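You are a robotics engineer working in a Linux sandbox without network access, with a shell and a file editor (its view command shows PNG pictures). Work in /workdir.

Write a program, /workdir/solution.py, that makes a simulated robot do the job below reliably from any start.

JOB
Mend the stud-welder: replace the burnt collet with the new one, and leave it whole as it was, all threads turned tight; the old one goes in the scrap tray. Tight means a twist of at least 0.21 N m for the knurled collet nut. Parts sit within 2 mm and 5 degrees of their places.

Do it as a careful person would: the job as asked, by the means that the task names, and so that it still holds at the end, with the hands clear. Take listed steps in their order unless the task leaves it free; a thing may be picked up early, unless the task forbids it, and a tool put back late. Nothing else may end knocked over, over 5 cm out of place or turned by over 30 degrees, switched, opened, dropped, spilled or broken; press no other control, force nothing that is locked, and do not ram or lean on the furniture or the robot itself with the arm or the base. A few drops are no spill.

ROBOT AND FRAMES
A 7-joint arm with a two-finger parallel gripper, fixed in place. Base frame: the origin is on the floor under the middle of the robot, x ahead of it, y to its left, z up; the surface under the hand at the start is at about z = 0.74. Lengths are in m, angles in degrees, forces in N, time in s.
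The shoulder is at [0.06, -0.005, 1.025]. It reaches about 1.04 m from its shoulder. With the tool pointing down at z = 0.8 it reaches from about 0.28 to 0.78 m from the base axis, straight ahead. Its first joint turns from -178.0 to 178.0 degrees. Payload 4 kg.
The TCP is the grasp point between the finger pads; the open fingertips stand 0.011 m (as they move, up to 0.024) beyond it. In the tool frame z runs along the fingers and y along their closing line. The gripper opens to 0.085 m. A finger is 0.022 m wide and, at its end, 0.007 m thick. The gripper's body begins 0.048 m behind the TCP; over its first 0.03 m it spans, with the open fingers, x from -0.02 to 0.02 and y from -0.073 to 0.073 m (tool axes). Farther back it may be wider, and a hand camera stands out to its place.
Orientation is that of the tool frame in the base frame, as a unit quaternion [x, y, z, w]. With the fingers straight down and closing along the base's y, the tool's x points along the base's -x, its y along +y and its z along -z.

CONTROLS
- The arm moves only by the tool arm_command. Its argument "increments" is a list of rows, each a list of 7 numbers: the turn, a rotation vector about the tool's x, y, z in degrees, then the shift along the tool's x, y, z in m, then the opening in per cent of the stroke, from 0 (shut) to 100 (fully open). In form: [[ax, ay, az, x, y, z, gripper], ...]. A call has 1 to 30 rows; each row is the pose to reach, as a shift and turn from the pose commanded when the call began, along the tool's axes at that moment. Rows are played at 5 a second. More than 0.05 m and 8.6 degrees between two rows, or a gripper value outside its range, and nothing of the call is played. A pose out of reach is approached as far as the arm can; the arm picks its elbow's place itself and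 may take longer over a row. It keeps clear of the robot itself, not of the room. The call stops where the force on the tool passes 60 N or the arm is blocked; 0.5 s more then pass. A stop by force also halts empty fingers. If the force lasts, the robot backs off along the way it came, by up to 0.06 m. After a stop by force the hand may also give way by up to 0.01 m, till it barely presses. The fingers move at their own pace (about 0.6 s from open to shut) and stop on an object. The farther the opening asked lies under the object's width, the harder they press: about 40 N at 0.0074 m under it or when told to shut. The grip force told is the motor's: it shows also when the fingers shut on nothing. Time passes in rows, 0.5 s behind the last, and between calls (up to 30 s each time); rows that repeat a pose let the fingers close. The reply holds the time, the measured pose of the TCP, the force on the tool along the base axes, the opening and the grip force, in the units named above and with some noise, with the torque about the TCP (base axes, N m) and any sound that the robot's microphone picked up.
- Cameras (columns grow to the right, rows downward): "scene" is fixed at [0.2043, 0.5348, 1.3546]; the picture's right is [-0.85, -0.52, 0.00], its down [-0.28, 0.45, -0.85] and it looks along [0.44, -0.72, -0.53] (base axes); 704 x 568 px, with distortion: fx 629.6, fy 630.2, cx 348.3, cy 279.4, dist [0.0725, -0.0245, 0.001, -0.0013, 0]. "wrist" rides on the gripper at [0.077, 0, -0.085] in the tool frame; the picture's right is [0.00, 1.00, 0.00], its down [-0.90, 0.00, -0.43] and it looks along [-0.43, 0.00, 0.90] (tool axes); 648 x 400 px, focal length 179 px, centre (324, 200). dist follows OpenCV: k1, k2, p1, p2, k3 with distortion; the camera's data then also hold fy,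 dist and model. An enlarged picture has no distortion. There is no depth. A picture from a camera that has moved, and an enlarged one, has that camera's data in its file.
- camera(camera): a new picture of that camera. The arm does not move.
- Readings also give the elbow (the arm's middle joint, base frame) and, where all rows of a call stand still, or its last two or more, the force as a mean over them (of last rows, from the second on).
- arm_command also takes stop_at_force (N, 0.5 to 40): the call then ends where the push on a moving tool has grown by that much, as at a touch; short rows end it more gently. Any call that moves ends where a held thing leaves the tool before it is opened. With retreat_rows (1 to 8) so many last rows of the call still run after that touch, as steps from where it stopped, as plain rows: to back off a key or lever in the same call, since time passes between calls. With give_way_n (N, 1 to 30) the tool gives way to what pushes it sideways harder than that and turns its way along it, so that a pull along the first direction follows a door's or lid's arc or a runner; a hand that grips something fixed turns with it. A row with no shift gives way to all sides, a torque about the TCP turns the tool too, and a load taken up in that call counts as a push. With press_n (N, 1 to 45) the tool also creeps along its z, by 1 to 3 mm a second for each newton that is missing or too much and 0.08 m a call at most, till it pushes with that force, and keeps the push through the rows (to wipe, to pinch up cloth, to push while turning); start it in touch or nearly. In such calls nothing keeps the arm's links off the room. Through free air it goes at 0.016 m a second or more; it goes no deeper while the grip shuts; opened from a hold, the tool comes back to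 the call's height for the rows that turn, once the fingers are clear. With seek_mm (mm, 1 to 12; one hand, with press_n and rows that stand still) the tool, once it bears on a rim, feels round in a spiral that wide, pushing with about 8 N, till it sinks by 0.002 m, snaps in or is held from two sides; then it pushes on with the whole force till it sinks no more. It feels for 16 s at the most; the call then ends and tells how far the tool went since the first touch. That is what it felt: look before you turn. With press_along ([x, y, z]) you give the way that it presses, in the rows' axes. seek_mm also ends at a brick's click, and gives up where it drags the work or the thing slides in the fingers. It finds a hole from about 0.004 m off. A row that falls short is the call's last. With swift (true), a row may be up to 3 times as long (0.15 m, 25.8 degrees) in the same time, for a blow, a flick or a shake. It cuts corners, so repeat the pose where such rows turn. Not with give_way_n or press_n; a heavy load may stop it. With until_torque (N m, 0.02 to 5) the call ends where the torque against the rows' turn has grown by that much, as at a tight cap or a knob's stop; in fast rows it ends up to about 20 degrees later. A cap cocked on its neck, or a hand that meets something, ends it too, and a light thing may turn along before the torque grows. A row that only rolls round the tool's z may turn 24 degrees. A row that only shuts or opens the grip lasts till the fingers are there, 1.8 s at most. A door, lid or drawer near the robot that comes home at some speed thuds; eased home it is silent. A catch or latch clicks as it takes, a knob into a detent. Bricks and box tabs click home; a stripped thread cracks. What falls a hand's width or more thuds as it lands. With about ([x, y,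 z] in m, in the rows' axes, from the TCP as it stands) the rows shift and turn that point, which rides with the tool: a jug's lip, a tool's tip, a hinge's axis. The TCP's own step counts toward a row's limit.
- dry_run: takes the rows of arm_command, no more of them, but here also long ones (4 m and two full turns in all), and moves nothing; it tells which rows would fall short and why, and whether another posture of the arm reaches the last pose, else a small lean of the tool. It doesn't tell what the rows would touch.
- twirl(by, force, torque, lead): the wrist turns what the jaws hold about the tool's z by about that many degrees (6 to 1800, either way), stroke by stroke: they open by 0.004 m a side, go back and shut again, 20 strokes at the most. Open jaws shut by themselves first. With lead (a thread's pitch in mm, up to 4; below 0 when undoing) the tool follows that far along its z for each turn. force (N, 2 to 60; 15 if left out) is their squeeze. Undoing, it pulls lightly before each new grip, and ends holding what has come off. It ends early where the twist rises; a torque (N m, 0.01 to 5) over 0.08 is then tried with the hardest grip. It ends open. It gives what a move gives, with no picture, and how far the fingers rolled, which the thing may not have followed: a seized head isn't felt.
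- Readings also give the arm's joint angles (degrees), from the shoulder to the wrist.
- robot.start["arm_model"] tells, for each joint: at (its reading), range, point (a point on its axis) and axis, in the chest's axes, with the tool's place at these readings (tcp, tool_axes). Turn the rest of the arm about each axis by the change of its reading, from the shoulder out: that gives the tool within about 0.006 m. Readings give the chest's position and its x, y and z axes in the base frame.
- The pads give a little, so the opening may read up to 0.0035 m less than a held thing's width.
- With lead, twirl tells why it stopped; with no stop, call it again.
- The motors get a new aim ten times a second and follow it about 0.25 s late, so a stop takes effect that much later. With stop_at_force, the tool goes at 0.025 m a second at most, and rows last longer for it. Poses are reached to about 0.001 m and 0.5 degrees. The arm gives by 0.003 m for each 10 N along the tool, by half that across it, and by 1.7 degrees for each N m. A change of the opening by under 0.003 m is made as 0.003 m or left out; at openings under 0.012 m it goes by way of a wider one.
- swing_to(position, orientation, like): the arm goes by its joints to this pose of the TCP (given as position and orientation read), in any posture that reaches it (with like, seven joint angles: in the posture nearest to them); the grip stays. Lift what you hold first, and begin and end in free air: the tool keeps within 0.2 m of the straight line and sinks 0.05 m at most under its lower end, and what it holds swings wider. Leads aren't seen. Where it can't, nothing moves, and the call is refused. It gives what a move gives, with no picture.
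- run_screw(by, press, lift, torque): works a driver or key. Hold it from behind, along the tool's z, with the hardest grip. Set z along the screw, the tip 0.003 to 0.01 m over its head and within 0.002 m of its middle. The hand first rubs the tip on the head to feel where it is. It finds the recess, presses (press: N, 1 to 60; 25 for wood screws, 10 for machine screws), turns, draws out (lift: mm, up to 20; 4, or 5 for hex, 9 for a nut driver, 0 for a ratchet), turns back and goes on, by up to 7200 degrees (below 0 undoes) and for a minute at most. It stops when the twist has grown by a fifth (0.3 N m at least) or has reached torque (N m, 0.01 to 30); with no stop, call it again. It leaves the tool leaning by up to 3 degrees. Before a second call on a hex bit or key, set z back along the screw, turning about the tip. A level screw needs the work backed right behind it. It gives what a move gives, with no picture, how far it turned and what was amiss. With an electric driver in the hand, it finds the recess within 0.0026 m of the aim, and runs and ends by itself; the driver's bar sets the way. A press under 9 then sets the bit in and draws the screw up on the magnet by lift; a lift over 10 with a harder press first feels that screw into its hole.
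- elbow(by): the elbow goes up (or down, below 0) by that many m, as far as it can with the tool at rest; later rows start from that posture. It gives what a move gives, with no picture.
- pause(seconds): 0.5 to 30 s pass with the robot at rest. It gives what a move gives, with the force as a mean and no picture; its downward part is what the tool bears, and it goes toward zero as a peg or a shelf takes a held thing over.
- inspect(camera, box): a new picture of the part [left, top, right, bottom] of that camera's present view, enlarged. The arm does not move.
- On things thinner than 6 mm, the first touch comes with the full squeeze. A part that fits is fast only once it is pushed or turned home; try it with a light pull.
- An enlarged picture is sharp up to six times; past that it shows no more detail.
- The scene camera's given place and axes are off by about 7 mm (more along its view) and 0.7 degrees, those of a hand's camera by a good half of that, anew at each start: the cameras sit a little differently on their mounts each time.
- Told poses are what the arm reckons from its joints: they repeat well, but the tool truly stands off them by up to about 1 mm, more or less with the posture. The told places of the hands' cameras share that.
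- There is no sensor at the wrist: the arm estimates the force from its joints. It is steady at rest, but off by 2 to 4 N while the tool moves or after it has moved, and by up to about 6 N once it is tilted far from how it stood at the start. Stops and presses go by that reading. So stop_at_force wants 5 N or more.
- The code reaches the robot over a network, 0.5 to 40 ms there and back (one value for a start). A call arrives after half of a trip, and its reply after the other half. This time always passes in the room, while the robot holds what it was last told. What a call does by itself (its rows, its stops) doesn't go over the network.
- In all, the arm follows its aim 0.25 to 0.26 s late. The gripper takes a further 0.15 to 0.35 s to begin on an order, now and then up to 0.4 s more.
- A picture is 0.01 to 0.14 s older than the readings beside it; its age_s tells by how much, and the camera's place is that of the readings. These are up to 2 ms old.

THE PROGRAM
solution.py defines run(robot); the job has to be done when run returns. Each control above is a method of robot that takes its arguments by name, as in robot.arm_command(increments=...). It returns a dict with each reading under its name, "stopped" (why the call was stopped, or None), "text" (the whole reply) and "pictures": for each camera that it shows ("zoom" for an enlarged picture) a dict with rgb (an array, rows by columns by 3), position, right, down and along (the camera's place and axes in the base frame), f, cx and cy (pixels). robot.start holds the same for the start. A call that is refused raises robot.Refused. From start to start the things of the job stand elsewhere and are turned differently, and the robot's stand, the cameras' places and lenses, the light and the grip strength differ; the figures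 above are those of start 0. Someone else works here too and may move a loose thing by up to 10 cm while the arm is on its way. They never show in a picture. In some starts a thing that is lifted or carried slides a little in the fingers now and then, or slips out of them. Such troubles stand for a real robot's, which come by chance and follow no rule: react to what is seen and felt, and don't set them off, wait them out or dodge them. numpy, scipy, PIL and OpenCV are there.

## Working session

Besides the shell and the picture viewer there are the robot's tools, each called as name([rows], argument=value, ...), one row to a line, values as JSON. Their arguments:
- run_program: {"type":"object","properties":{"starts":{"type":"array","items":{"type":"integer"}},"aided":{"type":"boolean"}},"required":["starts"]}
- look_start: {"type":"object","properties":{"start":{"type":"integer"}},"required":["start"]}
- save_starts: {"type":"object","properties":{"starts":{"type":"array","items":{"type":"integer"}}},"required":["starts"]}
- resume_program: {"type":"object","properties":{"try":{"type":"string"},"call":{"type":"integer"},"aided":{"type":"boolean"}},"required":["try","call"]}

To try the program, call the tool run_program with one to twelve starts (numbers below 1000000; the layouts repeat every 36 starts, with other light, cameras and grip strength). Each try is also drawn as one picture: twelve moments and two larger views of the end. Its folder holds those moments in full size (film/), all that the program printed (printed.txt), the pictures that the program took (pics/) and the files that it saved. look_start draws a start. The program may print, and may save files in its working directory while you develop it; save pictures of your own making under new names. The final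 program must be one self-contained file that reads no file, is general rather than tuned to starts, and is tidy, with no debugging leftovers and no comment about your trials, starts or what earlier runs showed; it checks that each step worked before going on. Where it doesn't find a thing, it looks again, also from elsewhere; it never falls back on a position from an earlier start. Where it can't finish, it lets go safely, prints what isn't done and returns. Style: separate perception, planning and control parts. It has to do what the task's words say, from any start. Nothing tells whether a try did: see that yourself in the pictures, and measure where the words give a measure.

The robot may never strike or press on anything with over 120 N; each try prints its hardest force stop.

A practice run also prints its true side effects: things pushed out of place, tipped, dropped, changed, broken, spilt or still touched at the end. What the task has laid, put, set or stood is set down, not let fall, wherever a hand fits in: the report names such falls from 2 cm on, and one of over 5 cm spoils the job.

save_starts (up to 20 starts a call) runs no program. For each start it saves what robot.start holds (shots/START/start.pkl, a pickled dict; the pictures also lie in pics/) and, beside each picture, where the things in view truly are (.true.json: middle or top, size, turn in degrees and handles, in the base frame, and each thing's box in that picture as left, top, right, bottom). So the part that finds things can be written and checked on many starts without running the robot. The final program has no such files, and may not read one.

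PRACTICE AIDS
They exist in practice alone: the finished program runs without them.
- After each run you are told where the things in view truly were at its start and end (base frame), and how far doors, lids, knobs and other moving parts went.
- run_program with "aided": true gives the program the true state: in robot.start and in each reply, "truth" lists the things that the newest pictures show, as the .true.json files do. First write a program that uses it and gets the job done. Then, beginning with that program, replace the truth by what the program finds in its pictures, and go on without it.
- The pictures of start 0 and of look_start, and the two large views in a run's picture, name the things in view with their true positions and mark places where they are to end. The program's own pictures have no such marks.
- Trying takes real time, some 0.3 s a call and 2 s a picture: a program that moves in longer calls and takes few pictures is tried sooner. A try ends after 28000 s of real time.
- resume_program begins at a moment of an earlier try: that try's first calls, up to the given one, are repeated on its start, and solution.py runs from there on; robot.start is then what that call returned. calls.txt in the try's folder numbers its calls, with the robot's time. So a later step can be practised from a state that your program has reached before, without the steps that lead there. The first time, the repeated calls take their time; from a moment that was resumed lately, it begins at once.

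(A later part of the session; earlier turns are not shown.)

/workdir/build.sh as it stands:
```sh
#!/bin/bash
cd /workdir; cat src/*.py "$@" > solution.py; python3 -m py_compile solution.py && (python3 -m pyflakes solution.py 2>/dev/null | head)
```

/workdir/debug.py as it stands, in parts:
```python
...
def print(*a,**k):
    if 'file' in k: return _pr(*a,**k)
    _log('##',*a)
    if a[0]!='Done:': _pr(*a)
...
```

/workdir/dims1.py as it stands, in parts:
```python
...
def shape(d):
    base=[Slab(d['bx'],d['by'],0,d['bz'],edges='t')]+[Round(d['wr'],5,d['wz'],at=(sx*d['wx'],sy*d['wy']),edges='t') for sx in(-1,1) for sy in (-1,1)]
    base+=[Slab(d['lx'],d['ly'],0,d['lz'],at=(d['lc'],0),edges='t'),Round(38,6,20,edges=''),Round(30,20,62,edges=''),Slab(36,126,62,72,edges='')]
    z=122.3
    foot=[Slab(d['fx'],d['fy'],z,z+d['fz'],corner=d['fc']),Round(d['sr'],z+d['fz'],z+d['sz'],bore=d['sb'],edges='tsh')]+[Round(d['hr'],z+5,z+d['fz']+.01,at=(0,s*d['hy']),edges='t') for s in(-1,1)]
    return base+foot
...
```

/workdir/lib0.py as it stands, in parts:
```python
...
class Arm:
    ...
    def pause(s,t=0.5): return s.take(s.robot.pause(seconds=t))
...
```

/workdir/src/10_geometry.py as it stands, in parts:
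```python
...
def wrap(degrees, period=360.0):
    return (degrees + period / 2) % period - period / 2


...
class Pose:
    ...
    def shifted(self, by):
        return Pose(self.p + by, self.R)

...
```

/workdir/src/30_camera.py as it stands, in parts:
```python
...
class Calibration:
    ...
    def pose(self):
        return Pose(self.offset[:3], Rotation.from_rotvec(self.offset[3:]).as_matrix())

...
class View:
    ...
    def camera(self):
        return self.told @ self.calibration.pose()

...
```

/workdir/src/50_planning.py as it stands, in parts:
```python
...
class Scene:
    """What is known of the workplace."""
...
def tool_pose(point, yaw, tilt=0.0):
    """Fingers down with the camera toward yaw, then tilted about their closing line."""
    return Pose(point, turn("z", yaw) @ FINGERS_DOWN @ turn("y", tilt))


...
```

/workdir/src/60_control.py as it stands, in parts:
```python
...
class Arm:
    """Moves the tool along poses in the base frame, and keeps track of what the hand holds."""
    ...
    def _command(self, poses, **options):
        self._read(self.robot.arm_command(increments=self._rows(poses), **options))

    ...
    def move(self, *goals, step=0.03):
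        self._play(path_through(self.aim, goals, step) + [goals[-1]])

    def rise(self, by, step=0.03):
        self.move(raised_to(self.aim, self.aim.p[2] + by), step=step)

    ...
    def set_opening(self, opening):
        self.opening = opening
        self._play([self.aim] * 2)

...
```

run_program(starts=[20,21,22,23,24,25,26,27,28,29])

```text
start 20: the program ran to its end; ended at 681 s after 322 calls; force stops 0; side effects: none; picture: runs/045_start20/film.png
truly, at the start (base frame, m): new collet middle [0.722, 0.189, 0.767], turned -165.0 degrees; white spatter guard middle [0.64, -0.08, 0.841], turned -90.0 degrees; knurled collet nut middle [0.64, -0.08, 0.835], turned -90.0 degrees; gun foot middle [0.64, -0.08, 0.876], turned -90.0 degrees; scrap top [0.64, 0.31, 0.744], turned -90.0 degrees; scrap tray middle [0.64, 0.31, 0.752], turned -90.0 degrees
truly, at the end (base frame, m): new collet middle [0.64, -0.081, 0.845], turned -168.0 degrees; white spatter guard middle [0.64, -0.081, 0.841], turned -90.0 degrees; gun foot middle [0.64, -0.08, 0.876], turned -90.0 degrees; burnt collet middle [0.641, 0.309, 0.771], turned -90.0 degrees; scrap top [0.64, 0.31, 0.744], turned -90.0 degrees
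Done: find the welder
Done: find the scrap tray
Done: find the new collet
Done: take the gun foot off
Done: take the spatter guard off
Done: unscrew the collet nut
Done: put the burnt collet in the scrap tray
Done: fit the new collet
Done: screw the collet nut on tight
Done: fit the spatter guard
Done: fit the gun foot

start 21: the program ran to its end; ended at 674 s after 312 calls; force stops 0; side effects: none; picture: runs/045_start21/film.png
truly, at the start (base frame, m): new collet middle [0.457, -0.11, 0.767], turned -75.0 degrees; white spatter guard middle [0.59, -0.23, 0.841], turned -90.0 degrees; gun foot middle [0.59, -0.23, 0.876], turned -90.0 degrees; burnt collet middle [0.59, -0.23, 0.845], turned -90.0 degrees; scrap top [0.59, 0.16, 0.744], turned -90.0 degrees
truly, at the end (base frame, m): new collet middle [0.59, -0.23, 0.845], turned -91.0 degrees; white spatter guard middle [0.59, -0.23, 0.841], turned -30.0 degrees; gun foot middle [0.59, -0.23, 0.876], turned -90.0 degrees
Done: find the welder
Done: find the scrap tray
Done: find the new collet
Done: take the gun foot off
Done: take the spatter guard off
Done: unscrew the collet nut
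Done: put the burnt collet in the scrap tray
Done: fit the new collet
Done: screw the collet nut on tight
Done: fit the spatter guard
Done: fit the gun foot

start 22: the program ran to its end; ended at 674 s after 321 calls; force stops 0; side effects: none; picture: runs/045_start22/film.png
truly, at the start (base frame, m): new collet middle [0.528, -0.167, 0.767], turned -33.0 degrees; white spatter guard middle [0.59, -0.28, 0.841], turned -90.0 degrees; gun foot middle [0.59, -0.28, 0.876], turned -90.0 degrees; burnt collet middle [0.59, -0.28, 0.845], turned -90.0 degrees; scrap top [0.59, 0.11, 0.744], turned -90.0 degrees
truly, at the end (base frame, m): new collet middle [0.59, -0.28, 0.845], turned -34.0 degrees; white spatter guard middle [0.59, -0.28, 0.841], turned -105.0 degrees; gun foot middle [0.59, -0.28, 0.876], turned -90.0 degrees
Done: find the welder
Done: find the scrap tray
Done: find the new collet
Done: take the gun foot off
Done: take the spatter guard off
Done: unscrew the collet nut
Done: put the burnt collet in the scrap tray
Done: fit the new collet
Done: screw the collet nut on tight
Done: fit the spatter guard
Done: fit the gun foot

start 23: the program ran to its end; ended at 641 s after 308 calls; force stops 0; side effects: none; picture: runs/045_start23/film.png
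truly, at the start (base frame, m): new collet middle [0.674, -0.027, 0.767], turned -162.0 degrees; white spatter guard middle [0.64, -0.18, 0.841], turned -90.0 degrees; knurled collet nut middle [0.64, -0.18, 0.835], turned -90.0 degrees; gun foot middle [0.64, -0.18, 0.876], turned -90.0 degrees; scrap top [0.64, 0.21, 0.744], turned -90.0 degrees
truly, at the end (base frame, m): new collet middle [0.64, -0.18, 0.845], turned 137.0 degrees; white spatter guard middle [0.64, -0.18, 0.841], turned -120.0 degrees; knurled collet nut middle [0.64, -0.18, 0.835], turned -175.0 degrees; gun foot middle [0.64, -0.18, 0.876], turned -90.0 degrees; burnt collet middle [0.641, 0.21, 0.771], turned -100.0 degrees; scrap top [0.64, 0.21, 0.744], turned -90.0 degrees
Done: find the welder
Done: find the scrap tray
Done: find the new collet
Done: take the gun foot off
Done: take the spatter guard off
Done: unscrew the collet nut
Done: put the burnt collet in the scrap tray
Done: fit the new collet
Done: screw the collet nut on tight
Done: fit the spatter guard
Done: fit the gun foot

start 24: the program ran to its end; ended at 703 s after 340 calls; force stops 0; side effects: none; picture: runs/045_start24/film.png
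truly, at the start (base frame, m): new collet middle [0.819, -0.095, 0.767], turned 94.0 degrees; white spatter guard middle [0.64, -0.13, 0.841], turned -90.0 degrees; gun foot middle [0.64, -0.13, 0.876], turned -90.0 degrees; scrap top [0.64, 0.26, 0.744], turned -90.0 degrees
truly, at the end (base frame, m): new collet middle [0.64, -0.13, 0.845], turned 49.0 degrees; white spatter guard middle [0.64, -0.13, 0.841], turned -60.0 degrees; gun foot middle [0.64, -0.13, 0.876], turned -90.0 degrees; burnt collet middle [0.641, 0.26, 0.771], turned -96.0 degrees; scrap top [0.64, 0.26, 0.744], turned -90.0 degrees
Done: find the welder
Done: find the scrap tray
Done: find the new collet
Trying again, as the gun foot slipped out of the fingers
Done: take the gun foot off
Done: take the spatter guard off
Done: unscrew the collet nut
Done: put the burnt collet in the scrap tray
Done: fit the new collet
Done: screw the collet nut on tight
Done: fit the spatter guard
Done: fit the gun foot

start 25: the program ran to its end; ended at 697 s after 333 calls; force stops 0; side effects: none; picture: runs/045_start25/film.png
truly, at the start (base frame, m): new collet middle [0.779, 0.021, 0.767], turned 68.0 degrees; white spatter guard middle [0.69, -0.13, 0.841], turned -90.0 degrees; gun foot middle [0.69, -0.13, 0.876], turned -90.0 degrees; scrap top [0.69, 0.26, 0.744], turned -90.0 degrees; scrap tray middle [0.69, 0.26, 0.752], turned -90.0 degrees
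truly, at the end (base frame, m): new collet middle [0.69, -0.131, 0.845], turned 38.0 degrees; white spatter guard middle [0.69, -0.131, 0.841], turned -90.0 degrees; gun foot middle [0.69, -0.13, 0.876], turned -90.0 degrees; burnt collet middle [0.691, 0.26, 0.771], turned -98.0 degrees; scrap top [0.69, 0.26, 0.744], turned -90.0 degrees
Done: find the welder
Done: find the scrap tray
Done: find the new collet
Done: take the gun foot off
Done: take the spatter guard off
Done: unscrew the collet nut
Done: put the burnt collet in the scrap tray
Done: fit the new collet
Trying again, as the collet nut is no longer where it was
Done: screw the collet nut on tight
Done: fit the spatter guard
Done: fit the gun foot

start 26: the program ran to its end; ended at 680 s after 322 calls; force stops 0; side effects: none; picture: runs/045_start26/film.png
truly, at the start (base frame, m): new collet middle [0.513, -0.204, 0.767], turned 124.0 degrees; white spatter guard middle [0.64, -0.28, 0.841], turned -90.0 degrees; knurled collet nut middle [0.64, -0.28, 0.835], turned -90.0 degrees; gun foot middle [0.64, -0.28, 0.876], turned -90.0 degrees; scrap top [0.64, 0.11, 0.744], turned -90.0 degrees
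truly, at the end (base frame, m): new collet middle [0.64, -0.28, 0.845], turned 154.0 degrees; white spatter guard middle [0.64, -0.28, 0.841], turned -90.0 degrees; knurled collet nut middle [0.64, -0.28, 0.835], turned -41.0 degrees; gun foot middle [0.64, -0.28, 0.876], turned -90.0 degrees; burnt collet middle [0.641, 0.112, 0.771], turned -109.0 degrees; scrap top [0.64, 0.11, 0.744], turned -90.0 degrees
Done: find the welder
Done: find the scrap tray
Done: find the new collet
Done: take the gun foot off
Done: take the spatter guard off
Done: unscrew the collet nut
Done: put the burnt collet in the scrap tray
Done: fit the new collet
Done: screw the collet nut on tight
Done: fit the spatter guard
Done: fit the gun foot

start 27: the program ran to its end; ended at 750 s after 380 calls; force stops 0; side effects: none; picture: runs/045_start27/film.png
truly, at the start (base frame, m): new collet middle [0.532, 0.084, 0.767], turned -119.0 degrees; white spatter guard middle [0.64, -0.13, 0.841], turned -90.0 degrees; gun foot middle [0.64, -0.13, 0.876], turned -90.0 degrees; burnt collet middle [0.64, -0.13, 0.845], turned -90.0 degrees; scrap top [0.64, 0.26, 0.744], turned -90.0 degrees
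truly, at the end (base frame, m): new collet middle [0.64, -0.131, 0.845], turned 136.0 degrees; white spatter guard middle [0.64, -0.131, 0.841], turned -60.0 degrees; gun foot middle [0.64, -0.13, 0.876], turned -90.0 degrees; burnt collet middle [0.64, 0.259, 0.771], turned -51.0 degrees; scrap top [0.64, 0.26, 0.744], turned -90.0 degrees
Done: find the welder
Done: find the scrap tray
Done: find the new collet
Done: take the gun foot off
Done: take the spatter guard off
Trying again, as the collet nut slipped out of the fingers
Done: unscrew the collet nut
Done: put the burnt collet in the scrap tray
Done: fit the new collet
Trying again, as the collet nut slipped out of the fingers
Done: screw the collet nut on tight
Done: fit the spatter guard
Done: fit the gun foot

start 28: the program ran to its end; ended at 666 s after 312 calls; force stops 0; side effects: none; picture: runs/045_start28/film.png
truly, at the start (base frame, m): new collet middle [0.607, -0.03, 0.767], turned 115.0 degrees; white spatter guard middle [0.59, -0.23, 0.841], turned -90.0 degrees; gun foot middle [0.59, -0.23, 0.876], turned -90.0 degrees; scrap top [0.59, 0.16, 0.744], turned -90.0 degrees; scrap tray middle [0.59, 0.16, 0.752], turned -90.0 degrees
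truly, at the end (base frame, m): new collet middle [0.59, -0.23, 0.845], turned 25.0 degrees; white spatter guard middle [0.59, -0.23, 0.841], turned -30.0 degrees; gun foot middle [0.59, -0.23, 0.876], turned -90.0 degrees; burnt collet middle [0.59, 0.165, 0.771], turned -73.0 degrees; scrap top [0.59, 0.16, 0.744], turned -90.0 degrees
Done: find the welder
Done: find the scrap tray
Done: find the new collet
Done: take the gun foot off
Done: take the spatter guard off
Done: unscrew the collet nut
Done: put the burnt collet in the scrap tray
Done: fit the new collet
Done: screw the collet nut on tight
Done: fit the spatter guard
Done: fit the gun foot

start 29: the program ran to its end; ended at 714 s after 346 calls; force stops 0; side effects: none; picture: runs/045_start29/film.png
truly, at the start (base frame, m): new collet middle [0.846, -0.15, 0.767], turned 175.0 degrees; white spatter guard middle [0.64, -0.23, 0.841], turned -90.0 degrees; gun foot middle [0.64, -0.23, 0.876], turned -90.0 degrees; burnt collet middle [0.64, -0.23, 0.845], turned -90.0 degrees; scrap top [0.64, 0.16, 0.744], turned -90.0 degrees; scrap tray middle [0.64, 0.16, 0.752], turned -90.0 degrees
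truly, at the end (base frame, m): new collet middle [0.64, -0.23, 0.845], turned 70.0 degrees; white spatter guard middle [0.64, -0.23, 0.841], turned 134.0 degrees; gun foot middle [0.64, -0.23, 0.876], turned -90.0 degrees
Done: find the welder
Done: find the scrap tray
Done: find the new collet
Done: take the gun foot off
Done: take the spatter guard off
Done: unscrew the collet nut
Done: put the burnt collet in the scrap tray
Done: fit the new collet
Done: screw the collet nut on tight
Trying again, as the fingers met something on their way to the spatter guard
Done: fit the spatter guard
Done: fit the gun foot
```

```bash
cd /workdir && cp solution.py final_candidate.py && rm -f v/* && python3 - <<'E'
import cv2,glob,numpy as np
ims=[]
for s in range(20,30):
    im=cv2.imread(sorted(glob.glob(f'runs/045_start{s}/film/*.png'))[-1]); im=cv2.resize(im,(400,int(400*im.shape[0]/im.shape[1])))
    cv2.putText(im,str(s),(5,25),0,.8,(0,0,255),2); ims.append(im)
ims+=[np.zeros_like(ims[0])]*2
cv2.imwrite('v/a.png',np.vstack([np.hstack(ims[i:i+4]) for i in (0,4,8)]))
E
for s in $(seq 20 29); do echo -n "$s: last twirl "; grep twirl runs/045_start$s/calls.txt | tail -1; done
```

```text
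20: last twirl 248 564.1 s twirl
21: last twirl 240 554.9 s twirl
22: last twirl 249 556.9 s twirl
23: last twirl 240 531.5 s twirl
24: last twirl 270 592.0 s twirl
25: last twirl 255 577.9 s twirl
26: last twirl 252 569.7 s twirl
27: last twirl 306 635.9 s twirl
28: last twirl 240 548.5 s twirl
29: last twirl 252 568.6 s twirl
```

View /workdir/v/a.png

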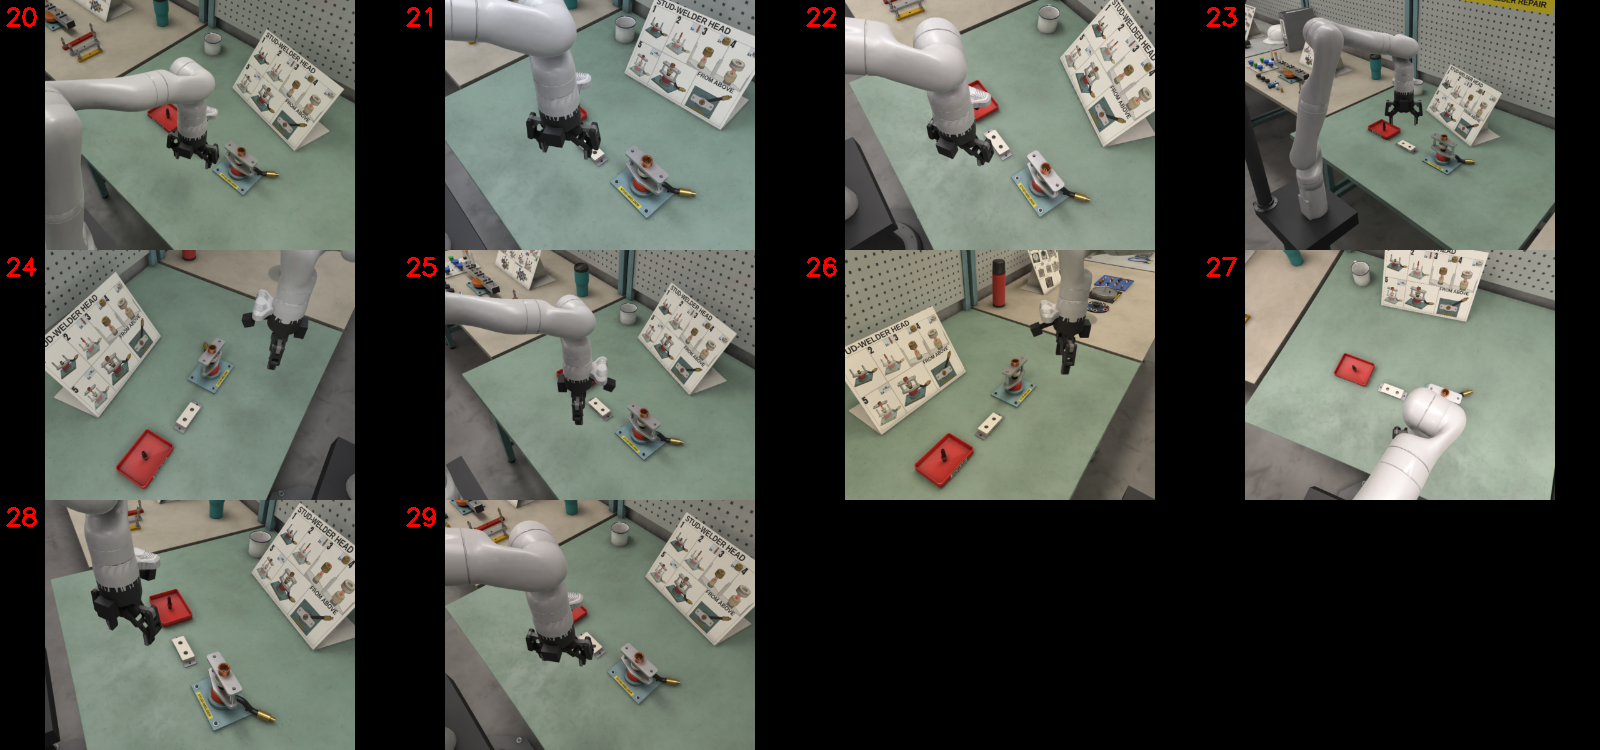

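View /workdir/runs/045_start29/film.png

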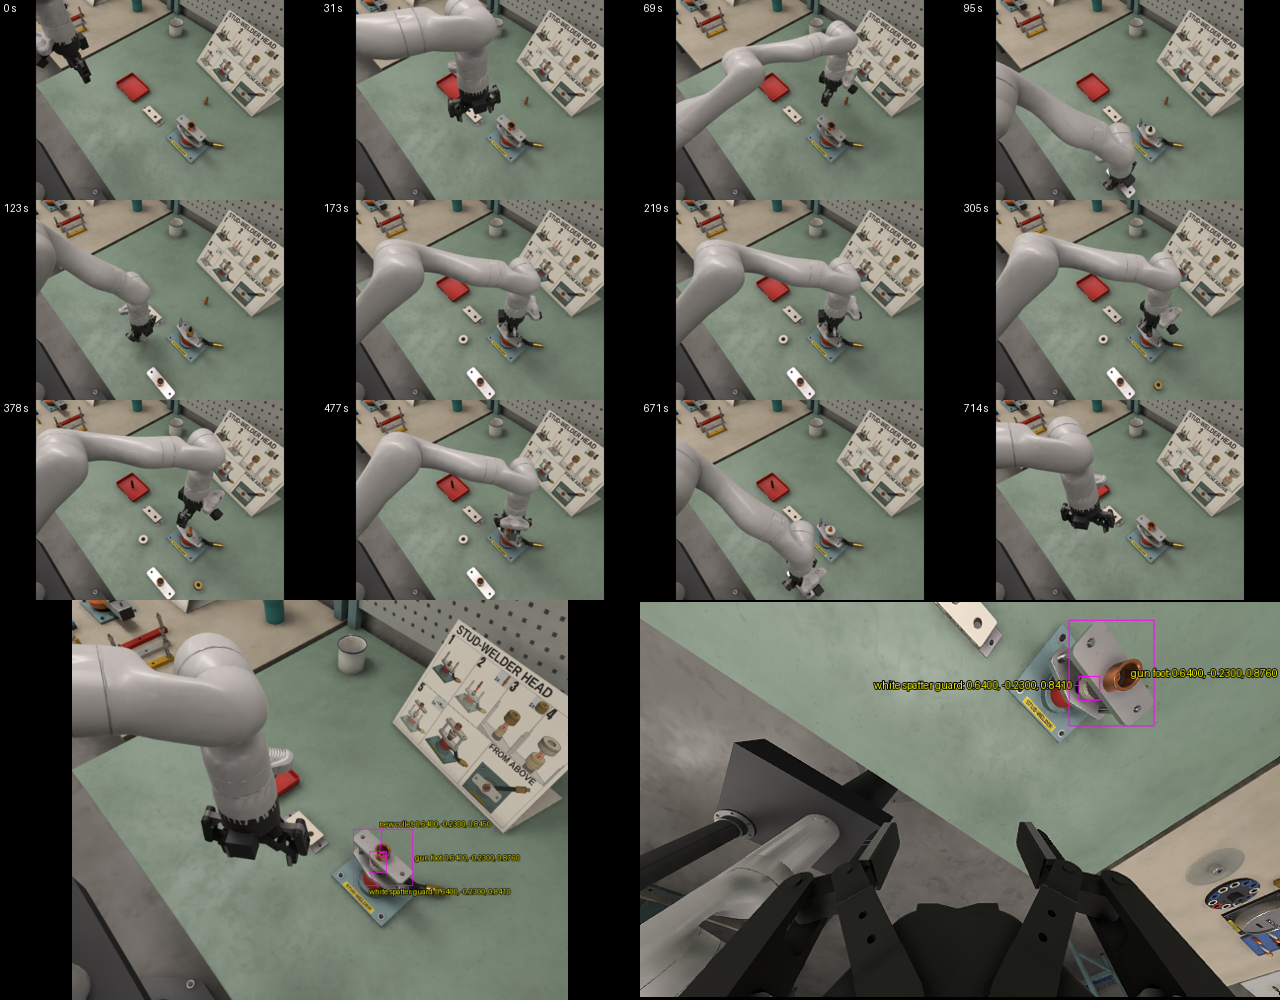

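```bash
cd /workdir && cat > solution.py <<'E'
import numpy as np
def run(robot):
    s=robot.start
    print('last twist:', (s['stopped'] or '')[-70:])
    def truth(r,n): return [(t['centre'],t['yaw'],t.get('tilt')) for t in r['truth'] if n in t['name']]
    def row(a,g): return [0,0,a,0,0,0,g]
    g=s['grip_width']/0.085*100
    robot.arm_command(increments=[row(-4*i,g) for i in range(1,6)])
    robot.arm_command(increments=[row(0,0)]*3)
    base=robot.pause(seconds=1)['ft_torque'][2]
    print('nut',truth(robot.camera(camera='wrist'),'nut'))
    out=[]
    for i in range(8):
        robot.arm_command(increments=[row(0.5,0)]*2)
        out.append(round(base-robot.pause(seconds=1)['ft_torque'][2],2))
    print('twist per half degree',[-x for x in out],'nut',truth(robot.camera(camera='wrist'),'nut'))
    robot.arm_command(increments=[row(0,g)]*2)
    robot.arm_command(increments=[[0,0,0,0,0,-0.02*i,g] for i in range(1,9)])
    robot.arm_command(increments=[[0,0,0,-0.02*i,0,0,100] for i in range(1,13)])
    print('burnt',truth(robot.camera(camera='wrist'),'burnt'),truth(robot.camera(camera='scene'),'burnt'))
E
```

```text
(no output)
```

resume_program(try="045_start21", call=240, aided=true)

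```text
start 21: the program ran to its end; ended at 586 s after 26 calls; force stops 0; side effects: none; picture: runs/046_start21/film.png
truly, at the start (base frame, m): new collet middle [0.457, -0.11, 0.767], turned -75.0 degrees; white spatter guard middle [0.59, -0.23, 0.841], turned -90.0 degrees; gun foot middle [0.59, -0.23, 0.876], turned -90.0 degrees; burnt collet middle [0.59, -0.23, 0.845], turned -90.0 degrees; scrap top [0.59, 0.16, 0.744], turned -90.0 degrees
truly, at the end (base frame, m): new collet middle [0.59, -0.23, 0.845], turned -91.0 degrees; white spatter guard middle [0.52, -0.4, 0.748], turned -90.0 degrees; knurled collet nut middle [0.59, -0.23, 0.835], turned -147.0 degrees; gun foot middle [0.4, -0.36, 0.754], turned -90.0 degrees; burnt collet middle [0.591, 0.161, 0.771], turned -73.0 degrees; scrap top [0.59, 0.16, 0.744], turned -90.0 degrees; scrap tray middle [0.59, 0.16, 0.752], turned -90.0 degrees; leaflet middle [1.013, -0.032, 0.873], turned -84.0 degrees
last twist: 
nut [([0.59, -0.23, 0.835], -146.0, 0)]
twist per half degree [0.07, 0.13, 0.07, 0.05, 0.09, 0.13, 0.07, 0.02] nut [([0.59, -0.23, 0.835], -147.0, 0)]
burnt [([0.591, 0.161, 0.771], -73.0, 0)] [([0.591, 0.161, 0.771], -73.0, 0)]
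```

```bash
cd /workdir && cat exp_tight.py; grep -h "@@\|twirl" runs/036_start125/log.txt | cut -c1-330 | tail -30
```

```text
def EXPERIMENT(job):
    arm,hands,scene=job.arm,job.hands,job.scene
    for name,step in job.steps()[:1]+job.steps()[3:5]: job.persist(step)
    def yaw():
        job.robot.camera(camera='wrist'); return [t['yaw'] for t in _S['truth'] if t['name']=='knurled collet nut']
    hands._reach_round(NUT, [Grasp(NUT.grip, hands._nut_grip(0), NUT.grip.width + 0.01)])
    _log('@@ start yaw',yaw())
    for i in range(8):
        arm.set_opening(NUT.grip.width+0.008); arm.move(hands._nut_grip(-50)); arm.set_opening(0.0)
        if i==0: _log('@@ grip',_S['r']['grasp_force'])
        arm.move(hands._nut_grip(50)); arm.set_opening(NUT.grip.width+0.008)
        arm.move(hands._nut_grip(-50)); arm.set_opening(0.0);arm.move(hands._nut_grip(-45+12*i)); arm.set_opening(NUT.grip.width+0.008)
        hands.screw_down(); _log('@@',yaw())
[ 98  245] @@ [-103.0]
[109  279]    twirl 68.0 t rose to the torque asked for z 853.7 [-1.9 -0.1  0.3]
[111  295]    twirl 2.0 t rose to the torque asked for z 853.7 [-2.9  0.9  0. ]
[113  309]    twirl 2.0 t rose to the torque asked for z 853.7 [-0.8 -1.7  0.4]
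[115  310] @@ [-103.0]
[126  337]    twirl 100.0  z 853.0 [-3.5 -0.9  0.4]
[128  352]    twirl 11.0 t rose to the torque asked for z 853.4 [-0.1 -0.3 -0.3]
[130  366]    twirl 2.0 t rose to the torque asked for z 853.7 [-1.9  1.   0.3]
[132  380]    twirl 1.0 t rose to the torque asked for z 853.7 [-0.2  1.2 -0.3]
[134  382] @@ [-103.0]
[145  408]    twirl 100.0  z 853.5 [-1.8 -0.1 -0.7]
[147  424]    twirl 21.0 t rose to the torque asked for z 853.2 [-0.9 -1.4 -0.2]
[149  438]    twirl 1.0 t rose to the torque asked for z 853.9 [-2.3  0.7 -0.9]
[151  452]    twirl 11.0 t rose to the torque asked for z 853.9 [-1.7 -1.3  0. ]
[153  453] @@ [-103.0]
[164  480]    twirl 100.0  z 853.1 [-4.8  1.   0.2]
[166  497]    twirl 32.0 t rose to the torque asked for z 854.4 [ 0.6  2.5 -0.3]
[168  511]    twirl 9.0 t rose to the torque asked for z 853.2 [-1.3  1.1  1. ]
[170  524]    twirl 2.0 t rose to the torque asked for z 853.1 [-3.4  1.  -0.6]
[172  526] @@ [-104.0]
[183  552]    twirl 100.0  z 853.1 [-2.9  0.  -0.2]
[185  569]    twirl 48.0 t rose to the torque asked for z 853.9 [-1.6 -1.6 -1.4]
[187  584]    twirl 15.0 t rose to the torque asked for z 853.9 [1.2 3.9 0. ]
[189  598]    twirl 11.0 t rose to the torque asked for z 853.6 [-2.6  3.5 -0.5]
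[191  600] @@ [-103.0]
[202  627]    twirl 100.0  z 853.5 [-2.   0.8 -0.5]
[204  645]    twirl 68.0 t rose to the torque asked for z 853.6 [-2.2 -1.5 -0.1]
[206  660]    twirl 1.0 t rose to the torque asked for z 853.2 [-0.9  0.8 -1.7]
[208  674]    twirl 11.0 t rose to the torque asked for z 853.7 [-0.3  2.2 -1.3]
[210  675] @@ [-104.0]
```

```bash
cd /workdir && grep -h "@@" runs/034_start116/log.txt runs/034_start12[01]/log.txt 2>/dev/null | cut -c1-330 | head -24; ls -d runs/03[45]_*; grep -h "@@" runs/035_*/log.txt | cut -c1-300 | head -12; grep -n "def probe" -A14 runs/034_start125/solution.py | cut -c1-260; for d in runs/03[89]_* runs/044_*; do grep twirl $d/log.txt | tail -3 | awk '{for(i=1;i<=NF;i++) if($i=="twirl") printf "%s%s ", $(i+1), ($0~/rose/?"*":"")}'; echo -n "| "; done
```

```text
[ 63  108] @@ start yaw [-90.0]
[ 82  132] @@ probe 1 0:0.03/-0.0 0.3:0.03/0.5 0.6:0.07/0.5 1:0.04/1.0 1.5:0.02/1.3 2:0.00/1.8 3:-0.02/2.9 4:-0.03/3.8 6:-0.02/6.2 9:-0.06/9.2 12:0.01/11.9 16:0.09/15.9 20:0.02/20.0 25:0.00/24.9 30:0.03/30.1 40:0.03/40.0 [-50.0]
[ 96  184] @@ from [10.0] tight at [-105.0]
[108  226] @@ from [-26.0] tight at [-105.0]
[120  268] @@ from [-31.0] tight at [-105.0]
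[132  311] @@ from [-41.0] tight at [-106.0]
[144  353] @@ from [-26.0] tight at [-104.0]
[160  421] @@ from [-33.0] tight at [-107.0]
[172  464] @@ from [-27.0] tight at [-105.0]
[191  488] @@ probe 1 0:-0.07/-0.3 0.3:-0.14/-0.0 0.6:-0.03/0.2 1:-0.14/0.5 1.5:-0.06/1.0 2:-0.12/1.6 3:-0.17/2.4 4:-0.25/3.6 6:-0.08/5.4 9:-0.09/8.6 12:0.06/11.6 16:-0.07/15.8 20:0.03/19.8 25:0.12/25.0 30:0.01/29.7 40:0.11/39.8 [-67.0]
[211  514] @@ probe -1 0:0.13/-0.0 5:0.01/-5.1 10:0.07/-10.0 15:0.04/-15.1 20:0.17/-19.9 25:0.27/-25.1 28:0.24/-27.9 31:0.37/-30.7 34:0.32/-33.9 37:0.47/-36.6 40:0.27/-39.8 42:0.39/-41.8 44:0.21/-43.8 46:0.06/-45.9 48:0.16/-47.7 50:0.17/-49.9 [-103.0]
[ 65  103] @@ start yaw [-135.0]
[ 84  127] @@ probe 1 0:0.28/0.1 0.3:0.20/0.1 0.6:0.28/0.6 1:0.22/1.0 1.5:0.19/1.5 2:0.22/2.0 3:0.27/3.0 4:0.25/4.0 6:0.19/5.9 9:0.25/9.1 12:0.15/11.8 16:0.18/15.9 20:0.15/20.0 25:0.12/24.9 30:0.09/29.7 40:0.12/40.0 [-95.0]
[ 98  177] @@ from [-35.0] tight at [-148.0]
[112  226] @@ from [-48.0] tight at [-147.0]
[126  276] @@ from [-52.0] tight at [-147.0]
[138  320] @@ from [-62.0] tight at [-149.0]
[150  361] @@ from [-71.0] tight at [-150.0]
[162  403] @@ from [-79.0] tight at [-150.0]
[174  445] @@ from [-71.0] tight at [-149.0]
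[193  469] @@ probe 1 0:0.20/-0.1 0.3:0.20/-0.1 0.6:0.00/0.3 1:0.04/0.7 1.5:0.01/1.1 2:-0.11/1.5 3:-0.10/2.5 4:-0.17/3.4 6:-0.13/5.4 9:0.08/8.8 12:0.07/11.7 16:0.04/15.7 20:0.07/19.6 25:0.13/24.8 30:0.13/29.7 40:0.11/39.9 [-111.0]
[213  495] @@ probe -1 0:-0.07/-0.2 5:-0.02/-5.2 10:0.01/-10.0 15:0.00/-15.1 20:0.05/-19.9 25:0.06/-24.8 28:0.12/-27.9 31:0.21/-30.9 34:0.24/-33.8 37:0.22/-36.5 40:0.28/-39.7 42:0.21/-41.8 44:0.26/-43.9 46:0.24/-45.8 48:0.23/-47.8 50:0.09/-49.9 [-146.0]
[ 61   91] @@ start yaw [-90.0]
[ 80  114] @@ probe 1 0:0.05/0.2 0.3:0.11/0.2 0.6:0.05/0.7 1:-0.02/1.2 1.5:0.00/1.7 2:-0.10/2.2 3:0.03/3.1 4:0.13/4.0 6:0.09/6.2 9:0.14/9.1 12:0.11/12.1 16:0.03/16.2 20:0.29/20.0 25:-0.03/25.0 30:0.12/30.3 40:0.04/40.4 [-50.0]
runs/034_start116
runs/034_start120
runs/034_start121
runs/034_start125
runs/035_start116
runs/035_start120
runs/035_start125
runs/035_start127
[ 63  110] @@ start yaw [-90.0]
[ 66  115] @@ grip 42.5
[ 85  180] @@ 45 0.35 [87.0] 100.0  [-13.0] 100.0  [-100.0] 20.0 ist at the wrist rose to the torque asked for [-105.0] 21.0 ist at the wrist rose to the torque asked for [-106.0]
[ 88  185] @@ grip 43.1
[107  254] @@ 45 0.35 [54.0] 100.0  [-46.0] 42.0 ist at the wrist rose to the torque asked for [-100.0] 21.0 ist at the wrist rose to the torque asked for [-105.0] 21.0 ist at the wrist rose to the torque asked for [-106.0]
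[110  260] @@ grip 42.8
[129  329] @@ 45 0.3 [54.0] 100.0  [-46.0] 42.0 ist at the wrist rose to the torque asked for [-101.0] 11.0 ist at the wrist rose to the torque asked for [-105.0] 21.0 ist at the wrist rose to the torque asked for [-105.0]
[132  334] @@ grip 42.8
[151  405] @@ 60 0.3 [54.0] 100.0  [-46.0] 42.0 ist at the wrist rose to the torque asked for [-101.0] 2.0 ist at the wrist rose to the torque asked for [-97.0] 2.0 ist at the wrist rose to the torque asked for [-98.0]
[154  411] @@ grip 42.7
[173  485] @@ 60 0.35 [83.0] 100.0  [-17.0] 67.0 ist at the wrist rose to the torque asked for [-102.0] 21.0 ist at the wrist rose to the torque asked for [-105.0] 15.0 ist at the wrist rose to the torque asked for [-105.0]
[176  490] @@ grip 42.8
1988:    def probe(sign,angles):
1989-        arm.move(hands._nut_grip(0)); arm.set_opening(0.0); out=[]
1990-        for a in angles:
1991-            goal=hands._nut_grip(sign*a); arm._command([goal]*4); arm.aim=goal
1992-            out.append('%g:%.2f/%.1f'%(a,_S['r']['ft_torque'][2],wrap(arm.pose.yaw-hands._nut_grip(0).yaw)))
1993-        _log('@@ probe',sign,' '.join(out),yaw())
1994-    probe(1,[0,.3,.6,1,1.5,2,3,4,6,9,12,16,20,25,30,40])
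1995-    for i in range(7):
1996-        arm.set_opening(NUT.grip.width+0.008); arm.move(hands._nut_grip(-50)); arm.set_opening(0.0)
1997-        arm.move(hands._nut_grip(-50+[60,100,95,85,100,92,100][i])); arm.set_opening(NUT.grip.width+0.008)
1998-        y=yaw(); hands.screw_down(); _log('@@ from',y,'tight at',yaw())
1999-    probe(1,[0,.3,.6,1,1.5,2,3,4,6,9,12,16,20,25,30,40])
2000-    arm.set_opening(NUT.grip.width+0.008)
2001-    probe(-1,[0,5,10,15,20,25,28,31,34,37,40,42,44,46,48,50])
2002-    arm.set_opening(NUT.grip.width+0.008)
67.0* 2.0* 1.0* | 87.0* 1.0* 80.0 | 68.0* 2.0* 57.0* | 67.0* 11.0* 2.0* | 68.0* 2.0* 61.0* | | 67.0* 1.0* 1.0* | 68.0* 2.0* 2.0* | 67.0* 1.0* 21.0* | 67.0* 1.0* 22.0* | 68.0* 2.0* 80.0 | 67.0* 2.0* 22.0* | 67.0* 1.0* 1.0* | 67.0* 0.0* 80.0 | 67.0* 2.0* 1.0* | 2.0* 2.0* 66.0* | 67.0* 1.0* 80.0 | 67.0* 2.0* 80.0 | 67.0* 8.0* 11.0* | 67.0* 1.0* 21.0* | 67.0* 1.0* 51.0* | 67.0* 2.0* 80.0 | 67.0* 2.0* 22.0* | 68.0* 0.0* 21.0* | 2.0* 12.0* 11.0* | 67.0* 2.0* 57.0* | 67.0* 2.0* 2.0* | 67.0* 1.0* 22.0* | 67.0* 2.0* 40.0* | 68.0* 1.0* 17.0* | 
```

```bash
cd /workdir && cat > exp_meas.py <<'E'
def run(robot):
    arm=Arm(robot,Scene()); g=arm.opening=0.04; p=arm.pose.p
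    def truth(r,n): return [(t['centre'],t['yaw']) for t in r['truth'] if n in t['name']]
    def sweep(opening):
        arm.move(tool_pose(p,-90+14)); arm.set_opening(opening); out=[]
        for a in range(12,-15,-2):
            arm.move(tool_pose(p,-90+a))
            if a<4: out.append(robot.pause(seconds=1)['ft_torque'][2])
        arm.set_opening(g); return np.array(out)
    free=sweep(g); before=truth(robot.camera(camera='wrist'),'nut')
    held=sweep(0.0); after=truth(robot.camera(camera='wrist'),'nut')
    d=held-free
    print('twist borne %.2f +- %.2f N m'%(d.mean(),d.std()/3),'nut',before,'->',after)
    arm.rise(0.15); arm.move(arm.aim.shifted([-0.1,-0.1,0]))
    print('burnt',truth(robot.camera(camera='scene'),'burnt'))
E
./build.sh exp_meas.py
```

```text
(no output)
```

resume_program(try="045_start21", call=240, aided=true)

```text
start 21: the program ran to its end; ended at 621 s after 57 calls; force stops 0; side effects: none; picture: runs/047_start21/film.png
truly, at the start (base frame, m): new collet middle [0.457, -0.11, 0.767], turned -75.0 degrees; white spatter guard middle [0.59, -0.23, 0.841], turned -90.0 degrees; gun foot middle [0.59, -0.23, 0.876], turned -90.0 degrees; burnt collet middle [0.59, -0.23, 0.845], turned -90.0 degrees; scrap top [0.59, 0.16, 0.744], turned -90.0 degrees
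truly, at the end (base frame, m): white spatter guard middle [0.52, -0.4, 0.748], turned -90.0 degrees; gun foot middle [0.4, -0.36, 0.754], turned -90.0 degrees; burnt collet middle [0.591, 0.161, 0.771], turned -73.0 degrees; scrap top [0.59, 0.16, 0.744], turned -90.0 degrees
twist borne 0.10 +- 0.03 N m nut [([0.59, -0.23, 0.835], -146.0)] -> [([0.59, -0.23, 0.835], -147.0)]
burnt [([0.591, 0.161, 0.771], -73.0)]
```

resume_program(try="045_start22", call=249, aided=true)

```text
start 22: the program ran to its end; ended at 623 s after 57 calls; force stops 0; side effects: none; picture: runs/048_start22/film.png
truly, at the start (base frame, m): new collet middle [0.528, -0.167, 0.767], turned -33.0 degrees; white spatter guard middle [0.59, -0.28, 0.841], turned -90.0 degrees; gun foot middle [0.59, -0.28, 0.876], turned -90.0 degrees; burnt collet middle [0.59, -0.28, 0.845], turned -90.0 degrees; scrap top [0.59, 0.11, 0.744], turned -90.0 degrees
truly, at the end (base frame, m): white spatter guard middle [0.48, -0.441, 0.748], turned -90.0 degrees; knurled collet nut middle [0.59, -0.28, 0.835], turned -151.0 degrees; gun foot middle [0.381, -0.34, 0.754], turned -90.0 degrees; burnt collet middle [0.591, 0.113, 0.771], turned -108.0 degrees; scrap top [0.59, 0.11, 0.744], turned -90.0 degrees
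twist borne -0.04 +- 0.06 N m nut [([0.59, -0.28, 0.835], -149.0)] -> [([0.59, -0.28, 0.835], -151.0)]
burnt []
```

```bash
cd /workdir && cat > exp_meas.py <<'E'
def run(robot):
    arm=Arm(robot,Scene()); g=arm.opening=0.04; p=arm.pose.p
    def truth(r,n): return [(t['centre'],t['yaw']) for t in r['truth'] if n in t['name']]
    def nut(): return truth(robot.camera(camera='wrist'),'nut')[0]
    arm.move(tool_pose(p,-90)); left=nut(); out=[]
    for i in range(3):
        arm.move(tool_pose(p,-90-20)); arm.set_opening(0.0); arm.move(tool_pose(p,-90+20)); 
        poses=[tool_pose(p,-90+20-1.5*k) for k in range(1,31)]
        arm._command(poses,until_torque=0.21); arm.aim=arm.pose; hit=bool(arm.stopped)
        arm.set_opening(g); out.append((wrap(nut()[1]-left[1]),hit))
    print('nut left at',left,'; 0.21 N m is reached this many degrees before that:',out)
    arm.move(tool_pose(p,-90)); arm.rise(0.15); arm.move(arm.aim.shifted([-0.1,-0.2,0]))
    print('burnt',truth(robot.camera(camera='scene'),'burnt'))
E
./build.sh exp_meas.py
```

```text
(no output)
```

resume_program(try="045_start21", call=240, aided=true)

```text
start 21: the program ran to its end; ended at 595 s after 24 calls; force stops 0; side effects: none; picture: runs/049_start21/film.png
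truly, at the start (base frame, m): new collet middle [0.457, -0.11, 0.767], turned -75.0 degrees; white spatter guard middle [0.59, -0.23, 0.841], turned -90.0 degrees; gun foot middle [0.59, -0.23, 0.876], turned -90.0 degrees; burnt collet middle [0.59, -0.23, 0.845], turned -90.0 degrees; scrap top [0.59, 0.16, 0.744], turned -90.0 degrees
truly, at the end (base frame, m): new collet middle [0.59, -0.23, 0.845], turned -91.0 degrees; white spatter guard middle [0.52, -0.4, 0.748], turned -90.0 degrees; knurled collet nut middle [0.59, -0.23, 0.835], turned -131.0 degrees; gun foot middle [0.4, -0.36, 0.754], turned -90.0 degrees; burnt collet middle [0.591, 0.161, 0.771], turned -73.0 degrees; scrap top [0.59, 0.16, 0.744], turned -90.0 degrees
nut left at ([0.59, -0.23, 0.835], -146.0) ; 0.21 N m is reached this many degrees before that: [(6.0, True), (15.0, True), (15.0, False)]
burnt [([0.591, 0.161, 0.771], -73.0)]
```

resume_program(try="045_start22", call=249, aided=true)

```text
start 22: the program ran to its end; ended at 597 s after 24 calls; force stops 0; side effects: none; picture: runs/050_start22/film.png
truly, at the start (base frame, m): new collet middle [0.528, -0.167, 0.767], turned -33.0 degrees; white spatter guard middle [0.59, -0.28, 0.841], turned -90.0 degrees; gun foot middle [0.59, -0.28, 0.876], turned -90.0 degrees; burnt collet middle [0.59, -0.28, 0.845], turned -90.0 degrees; scrap top [0.59, 0.11, 0.744], turned -90.0 degrees
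truly, at the end (base frame, m): white spatter guard middle [0.48, -0.441, 0.748], turned -90.0 degrees; gun foot middle [0.381, -0.34, 0.754], turned -90.0 degrees; burnt collet middle [0.591, 0.113, 0.771], turned -108.0 degrees; scrap top [0.59, 0.11, 0.744], turned -90.0 degrees
nut left at ([0.59, -0.28, 0.835], -149.0) ; 0.21 N m is reached this many degrees before that: [(7.0, True), (12.0, True), (14.0, True)]
burnt [([0.591, 0.113, 0.771], -108.0)]
```

resume_program(try="045_start20", call=248, aided=true)

```text
start 20: the program ran to its end; ended at 598 s after 24 calls; force stops 0; side effects: none; picture: runs/051_start20/film.png
truly, at the start (base frame, m): new collet middle [0.722, 0.189, 0.767], turned -165.0 degrees; white spatter guard middle [0.64, -0.08, 0.841], turned -90.0 degrees; knurled collet nut middle [0.64, -0.08, 0.835], turned -90.0 degrees; gun foot middle [0.64, -0.08, 0.876], turned -90.0 degrees; scrap top [0.64, 0.31, 0.744], turned -90.0 degrees; scrap tray middle [0.64, 0.31, 0.752], turned -90.0 degrees
truly, at the end (base frame, m): new collet middle [0.64, -0.081, 0.845], turned -168.0 degrees; white spatter guard middle [0.48, -0.18, 0.748], turned -90.0 degrees; knurled collet nut middle [0.64, -0.08, 0.835], turned -88.0 degrees; gun foot middle [0.58, -0.3, 0.754], turned -90.0 degrees; burnt collet middle [0.641, 0.309, 0.771], turned -90.0 degrees; scrap top [0.64, 0.31, 0.744], turned -90.0 degrees
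nut left at ([0.64, -0.08, 0.835], -160.0) ; 0.21 N m is reached this many degrees before that: [(13.0, True), (38.0, True), (72.0, True)]
burnt []
```

resume_program(try="045_start23", call=240, aided=true)

```text
start 23: the program ran to its end; ended at 568 s after 24 calls; force stops 0; side effects: none; picture: runs/052_start23/film.png
truly, at the start (base frame, m): new collet middle [0.674, -0.027, 0.767], turned -162.0 degrees; white spatter guard middle [0.64, -0.18, 0.841], turned -90.0 degrees; knurled collet nut middle [0.64, -0.18, 0.835], turned -90.0 degrees; gun foot middle [0.64, -0.18, 0.876], turned -90.0 degrees; scrap top [0.64, 0.21, 0.744], turned -90.0 degrees
truly, at the end (base frame, m): new collet middle [0.64, -0.18, 0.845], turned 137.0 degrees; white spatter guard middle [0.56, -0.36, 0.748], turned -90.0 degrees; knurled collet nut middle [0.64, -0.18, 0.835], turned -131.0 degrees; gun foot middle [0.44, -0.281, 0.754], turned -90.0 degrees; burnt collet middle [0.641, 0.21, 0.771], turned -100.0 degrees; scrap top [0.64, 0.21, 0.744], turned -90.0 degrees
nut left at ([0.64, -0.18, 0.835], -175.0) ; 0.21 N m is reached this many degrees before that: [(20.0, True), (49.0, True), (44.0, False)]
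burnt [([0.641, 0.21, 0.771], -100.0)]
```

resume_program(try="045_start24", call=270, aided=true)

```text
start 24: the program ran to its end; ended at 634 s after 24 calls; force stops 0; side effects: none; picture: runs/053_start24/film.png
truly, at the start (base frame, m): new collet middle [0.819, -0.095, 0.767], turned 94.0 degrees; white spatter guard middle [0.64, -0.13, 0.841], turned -90.0 degrees; gun foot middle [0.64, -0.13, 0.876], turned -90.0 degrees; scrap top [0.64, 0.26, 0.744], turned -90.0 degrees
truly, at the end (base frame, m): new collet middle [0.64, -0.13, 0.845], turned 48.0 degrees; white spatter guard middle [0.48, -0.179, 0.748], turned -90.0 degrees; knurled collet nut middle [0.64, -0.13, 0.835], turned 146.0 degrees; gun foot middle [0.541, -0.34, 0.754], turned -76.0 degrees; burnt collet middle [0.641, 0.26, 0.771], turned -96.0 degrees; scrap top [0.64, 0.26, 0.744], turned -90.0 degrees
nut left at ([0.64, -0.13, 0.835], 137.0) ; 0.21 N m is reached this many degrees before that: [(3.0, True), (9.0, True), (9.0, True)]
burnt [([0.641, 0.26, 0.771], -96.0)]
```

resume_program(try="045_start25", call=255, aided=true)

```text
start 25: the program ran to its end; ended at 616 s after 24 calls; force stops 0; side effects: none; picture: runs/054_start25/film.png
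truly, at the start (base frame, m): new collet middle [0.779, 0.021, 0.767], turned 68.0 degrees; white spatter guard middle [0.69, -0.13, 0.841], turned -90.0 degrees; gun foot middle [0.69, -0.13, 0.876], turned -90.0 degrees; scrap top [0.69, 0.26, 0.744], turned -90.0 degrees; scrap tray middle [0.69, 0.26, 0.752], turned -90.0 degrees
truly, at the end (base frame, m): new collet middle [0.69, -0.131, 0.845], turned 38.0 degrees; white spatter guard middle [0.54, -0.019, 0.748], turned -90.0 degrees; knurled collet nut middle [0.69, -0.13, 0.835], turned 117.0 degrees; gun foot middle [0.48, -0.2, 0.754], turned -90.0 degrees; burnt collet middle [0.691, 0.26, 0.771], turned -98.0 degrees; scrap top [0.69, 0.26, 0.744], turned -90.0 degrees
nut left at ([0.69, -0.13, 0.835], 107.0) ; 0.21 N m is reached this many degrees before that: [(11.0, True), (7.0, True), (10.0, True)]
burnt [([0.691, 0.26, 0.771], -98.0)]
```

resume_program(try="045_start26", call=252, aided=true)

```text
start 26: the program ran to its end; ended at 612 s after 24 calls; force stops 0; side effects: none; picture: runs/055_start26/film.png
truly, at the start (base frame, m): new collet middle [0.513, -0.204, 0.767], turned 124.0 degrees; white spatter guard middle [0.64, -0.28, 0.841], turned -90.0 degrees; knurled collet nut middle [0.64, -0.28, 0.835], turned -90.0 degrees; gun foot middle [0.64, -0.28, 0.876], turned -90.0 degrees; scrap top [0.64, 0.11, 0.744], turned -90.0 degrees
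truly, at the end (base frame, m): new collet middle [0.64, -0.28, 0.845], turned 153.0 degrees; white spatter guard middle [0.501, -0.1, 0.748], turned -90.0 degrees; knurled collet nut middle [0.64, -0.28, 0.835], turned -22.0 degrees; gun foot middle [0.44, -0.34, 0.754], turned -90.0 degrees; burnt collet middle [0.641, 0.112, 0.771], turned -109.0 degrees; scrap top [0.64, 0.11, 0.744], turned -90.0 degrees
nut left at ([0.64, -0.28, 0.835], -41.0) ; 0.21 N m is reached this many degrees before that: [(7.0, True), (5.0, True), (19.0, True)]
burnt [([0.641, 0.112, 0.771], -109.0)]
```

resume_program(try="045_start27", call=306, aided=true)

```text
start 27: the program ran to its end; ended at 678 s after 24 calls; force stops 0; side effects: none; picture: runs/056_start27/film.png
truly, at the start (base frame, m): new collet middle [0.532, 0.084, 0.767], turned -119.0 degrees; white spatter guard middle [0.64, -0.13, 0.841], turned -90.0 degrees; gun foot middle [0.64, -0.13, 0.876], turned -90.0 degrees; burnt collet middle [0.64, -0.13, 0.845], turned -90.0 degrees; scrap top [0.64, 0.26, 0.744], turned -90.0 degrees
truly, at the end (base frame, m): new collet middle [0.64, -0.131, 0.845], turned 136.0 degrees; white spatter guard middle [0.48, -0.18, 0.748], turned -90.0 degrees; knurled collet nut middle [0.64, -0.13, 0.835], turned 150.0 degrees; gun foot middle [0.54, -0.34, 0.754], turned -90.0 degrees; burnt collet middle [0.64, 0.259, 0.771], turned -51.0 degrees; scrap top [0.64, 0.26, 0.744], turned -90.0 degrees
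nut left at ([0.64, -0.13, 0.835], 145.0) ; 0.21 N m is reached this many degrees before that: [(7.0, True), (10.0, True), (5.0, True)]
burnt [([0.64, 0.259, 0.771], -51.0)]
```

resume_program(try="045_start28", call=240, aided=true)

```text
start 28: the program ran to its end; ended at 590 s after 24 calls; force stops 0; side effects: none; picture: runs/057_start28/film.png
truly, at the start (base frame, m): new collet middle [0.607, -0.03, 0.767], turned 115.0 degrees; white spatter guard middle [0.59, -0.23, 0.841], turned -90.0 degrees; gun foot middle [0.59, -0.23, 0.876], turned -90.0 degrees; scrap top [0.59, 0.16, 0.744], turned -90.0 degrees; scrap tray middle [0.59, 0.16, 0.752], turned -90.0 degrees
truly, at the end (base frame, m): white spatter guard middle [0.52, -0.4, 0.748], turned -90.0 degrees; gun foot middle [0.4, -0.36, 0.754], turned -90.0 degrees; burnt collet middle [0.59, 0.165, 0.771], turned -73.0 degrees; scrap top [0.59, 0.16, 0.744], turned -90.0 degrees
nut left at ([0.59, -0.23, 0.835], -142.0) ; 0.21 N m is reached this many degrees before that: [(7.0, True), (9.0, True), (15.0, True)]
burnt [([0.59, 0.165, 0.771], -73.0)]
```

resume_program(try="045_start29", call=252, aided=true)

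```text
start 29: the program ran to its end; ended at 611 s after 24 calls; force stops 0; side effects: none; picture: runs/058_start29/film.png
truly, at the start (base frame, m): new collet middle [0.846, -0.15, 0.767], turned 175.0 degrees; white spatter guard middle [0.64, -0.23, 0.841], turned -90.0 degrees; gun foot middle [0.64, -0.23, 0.876], turned -90.0 degrees; burnt collet middle [0.64, -0.23, 0.845], turned -90.0 degrees; scrap top [0.64, 0.16, 0.744], turned -90.0 degrees; scrap tray middle [0.64, 0.16, 0.752], turned -90.0 degrees
truly, at the end (base frame, m): white spatter guard middle [0.5, -0.101, 0.748], turned -90.0 degrees; gun foot middle [0.44, -0.28, 0.754], turned -90.0 degrees; burnt collet middle [0.641, 0.162, 0.771], turned -105.0 degrees
nut left at ([0.64, -0.23, 0.835], -60.0) ; 0.21 N m is reached this many degrees before that: [(6.0, True), (10.0, True), (8.0, True)]
burnt [([0.641, 0.162, 0.771], -105.0)]
```

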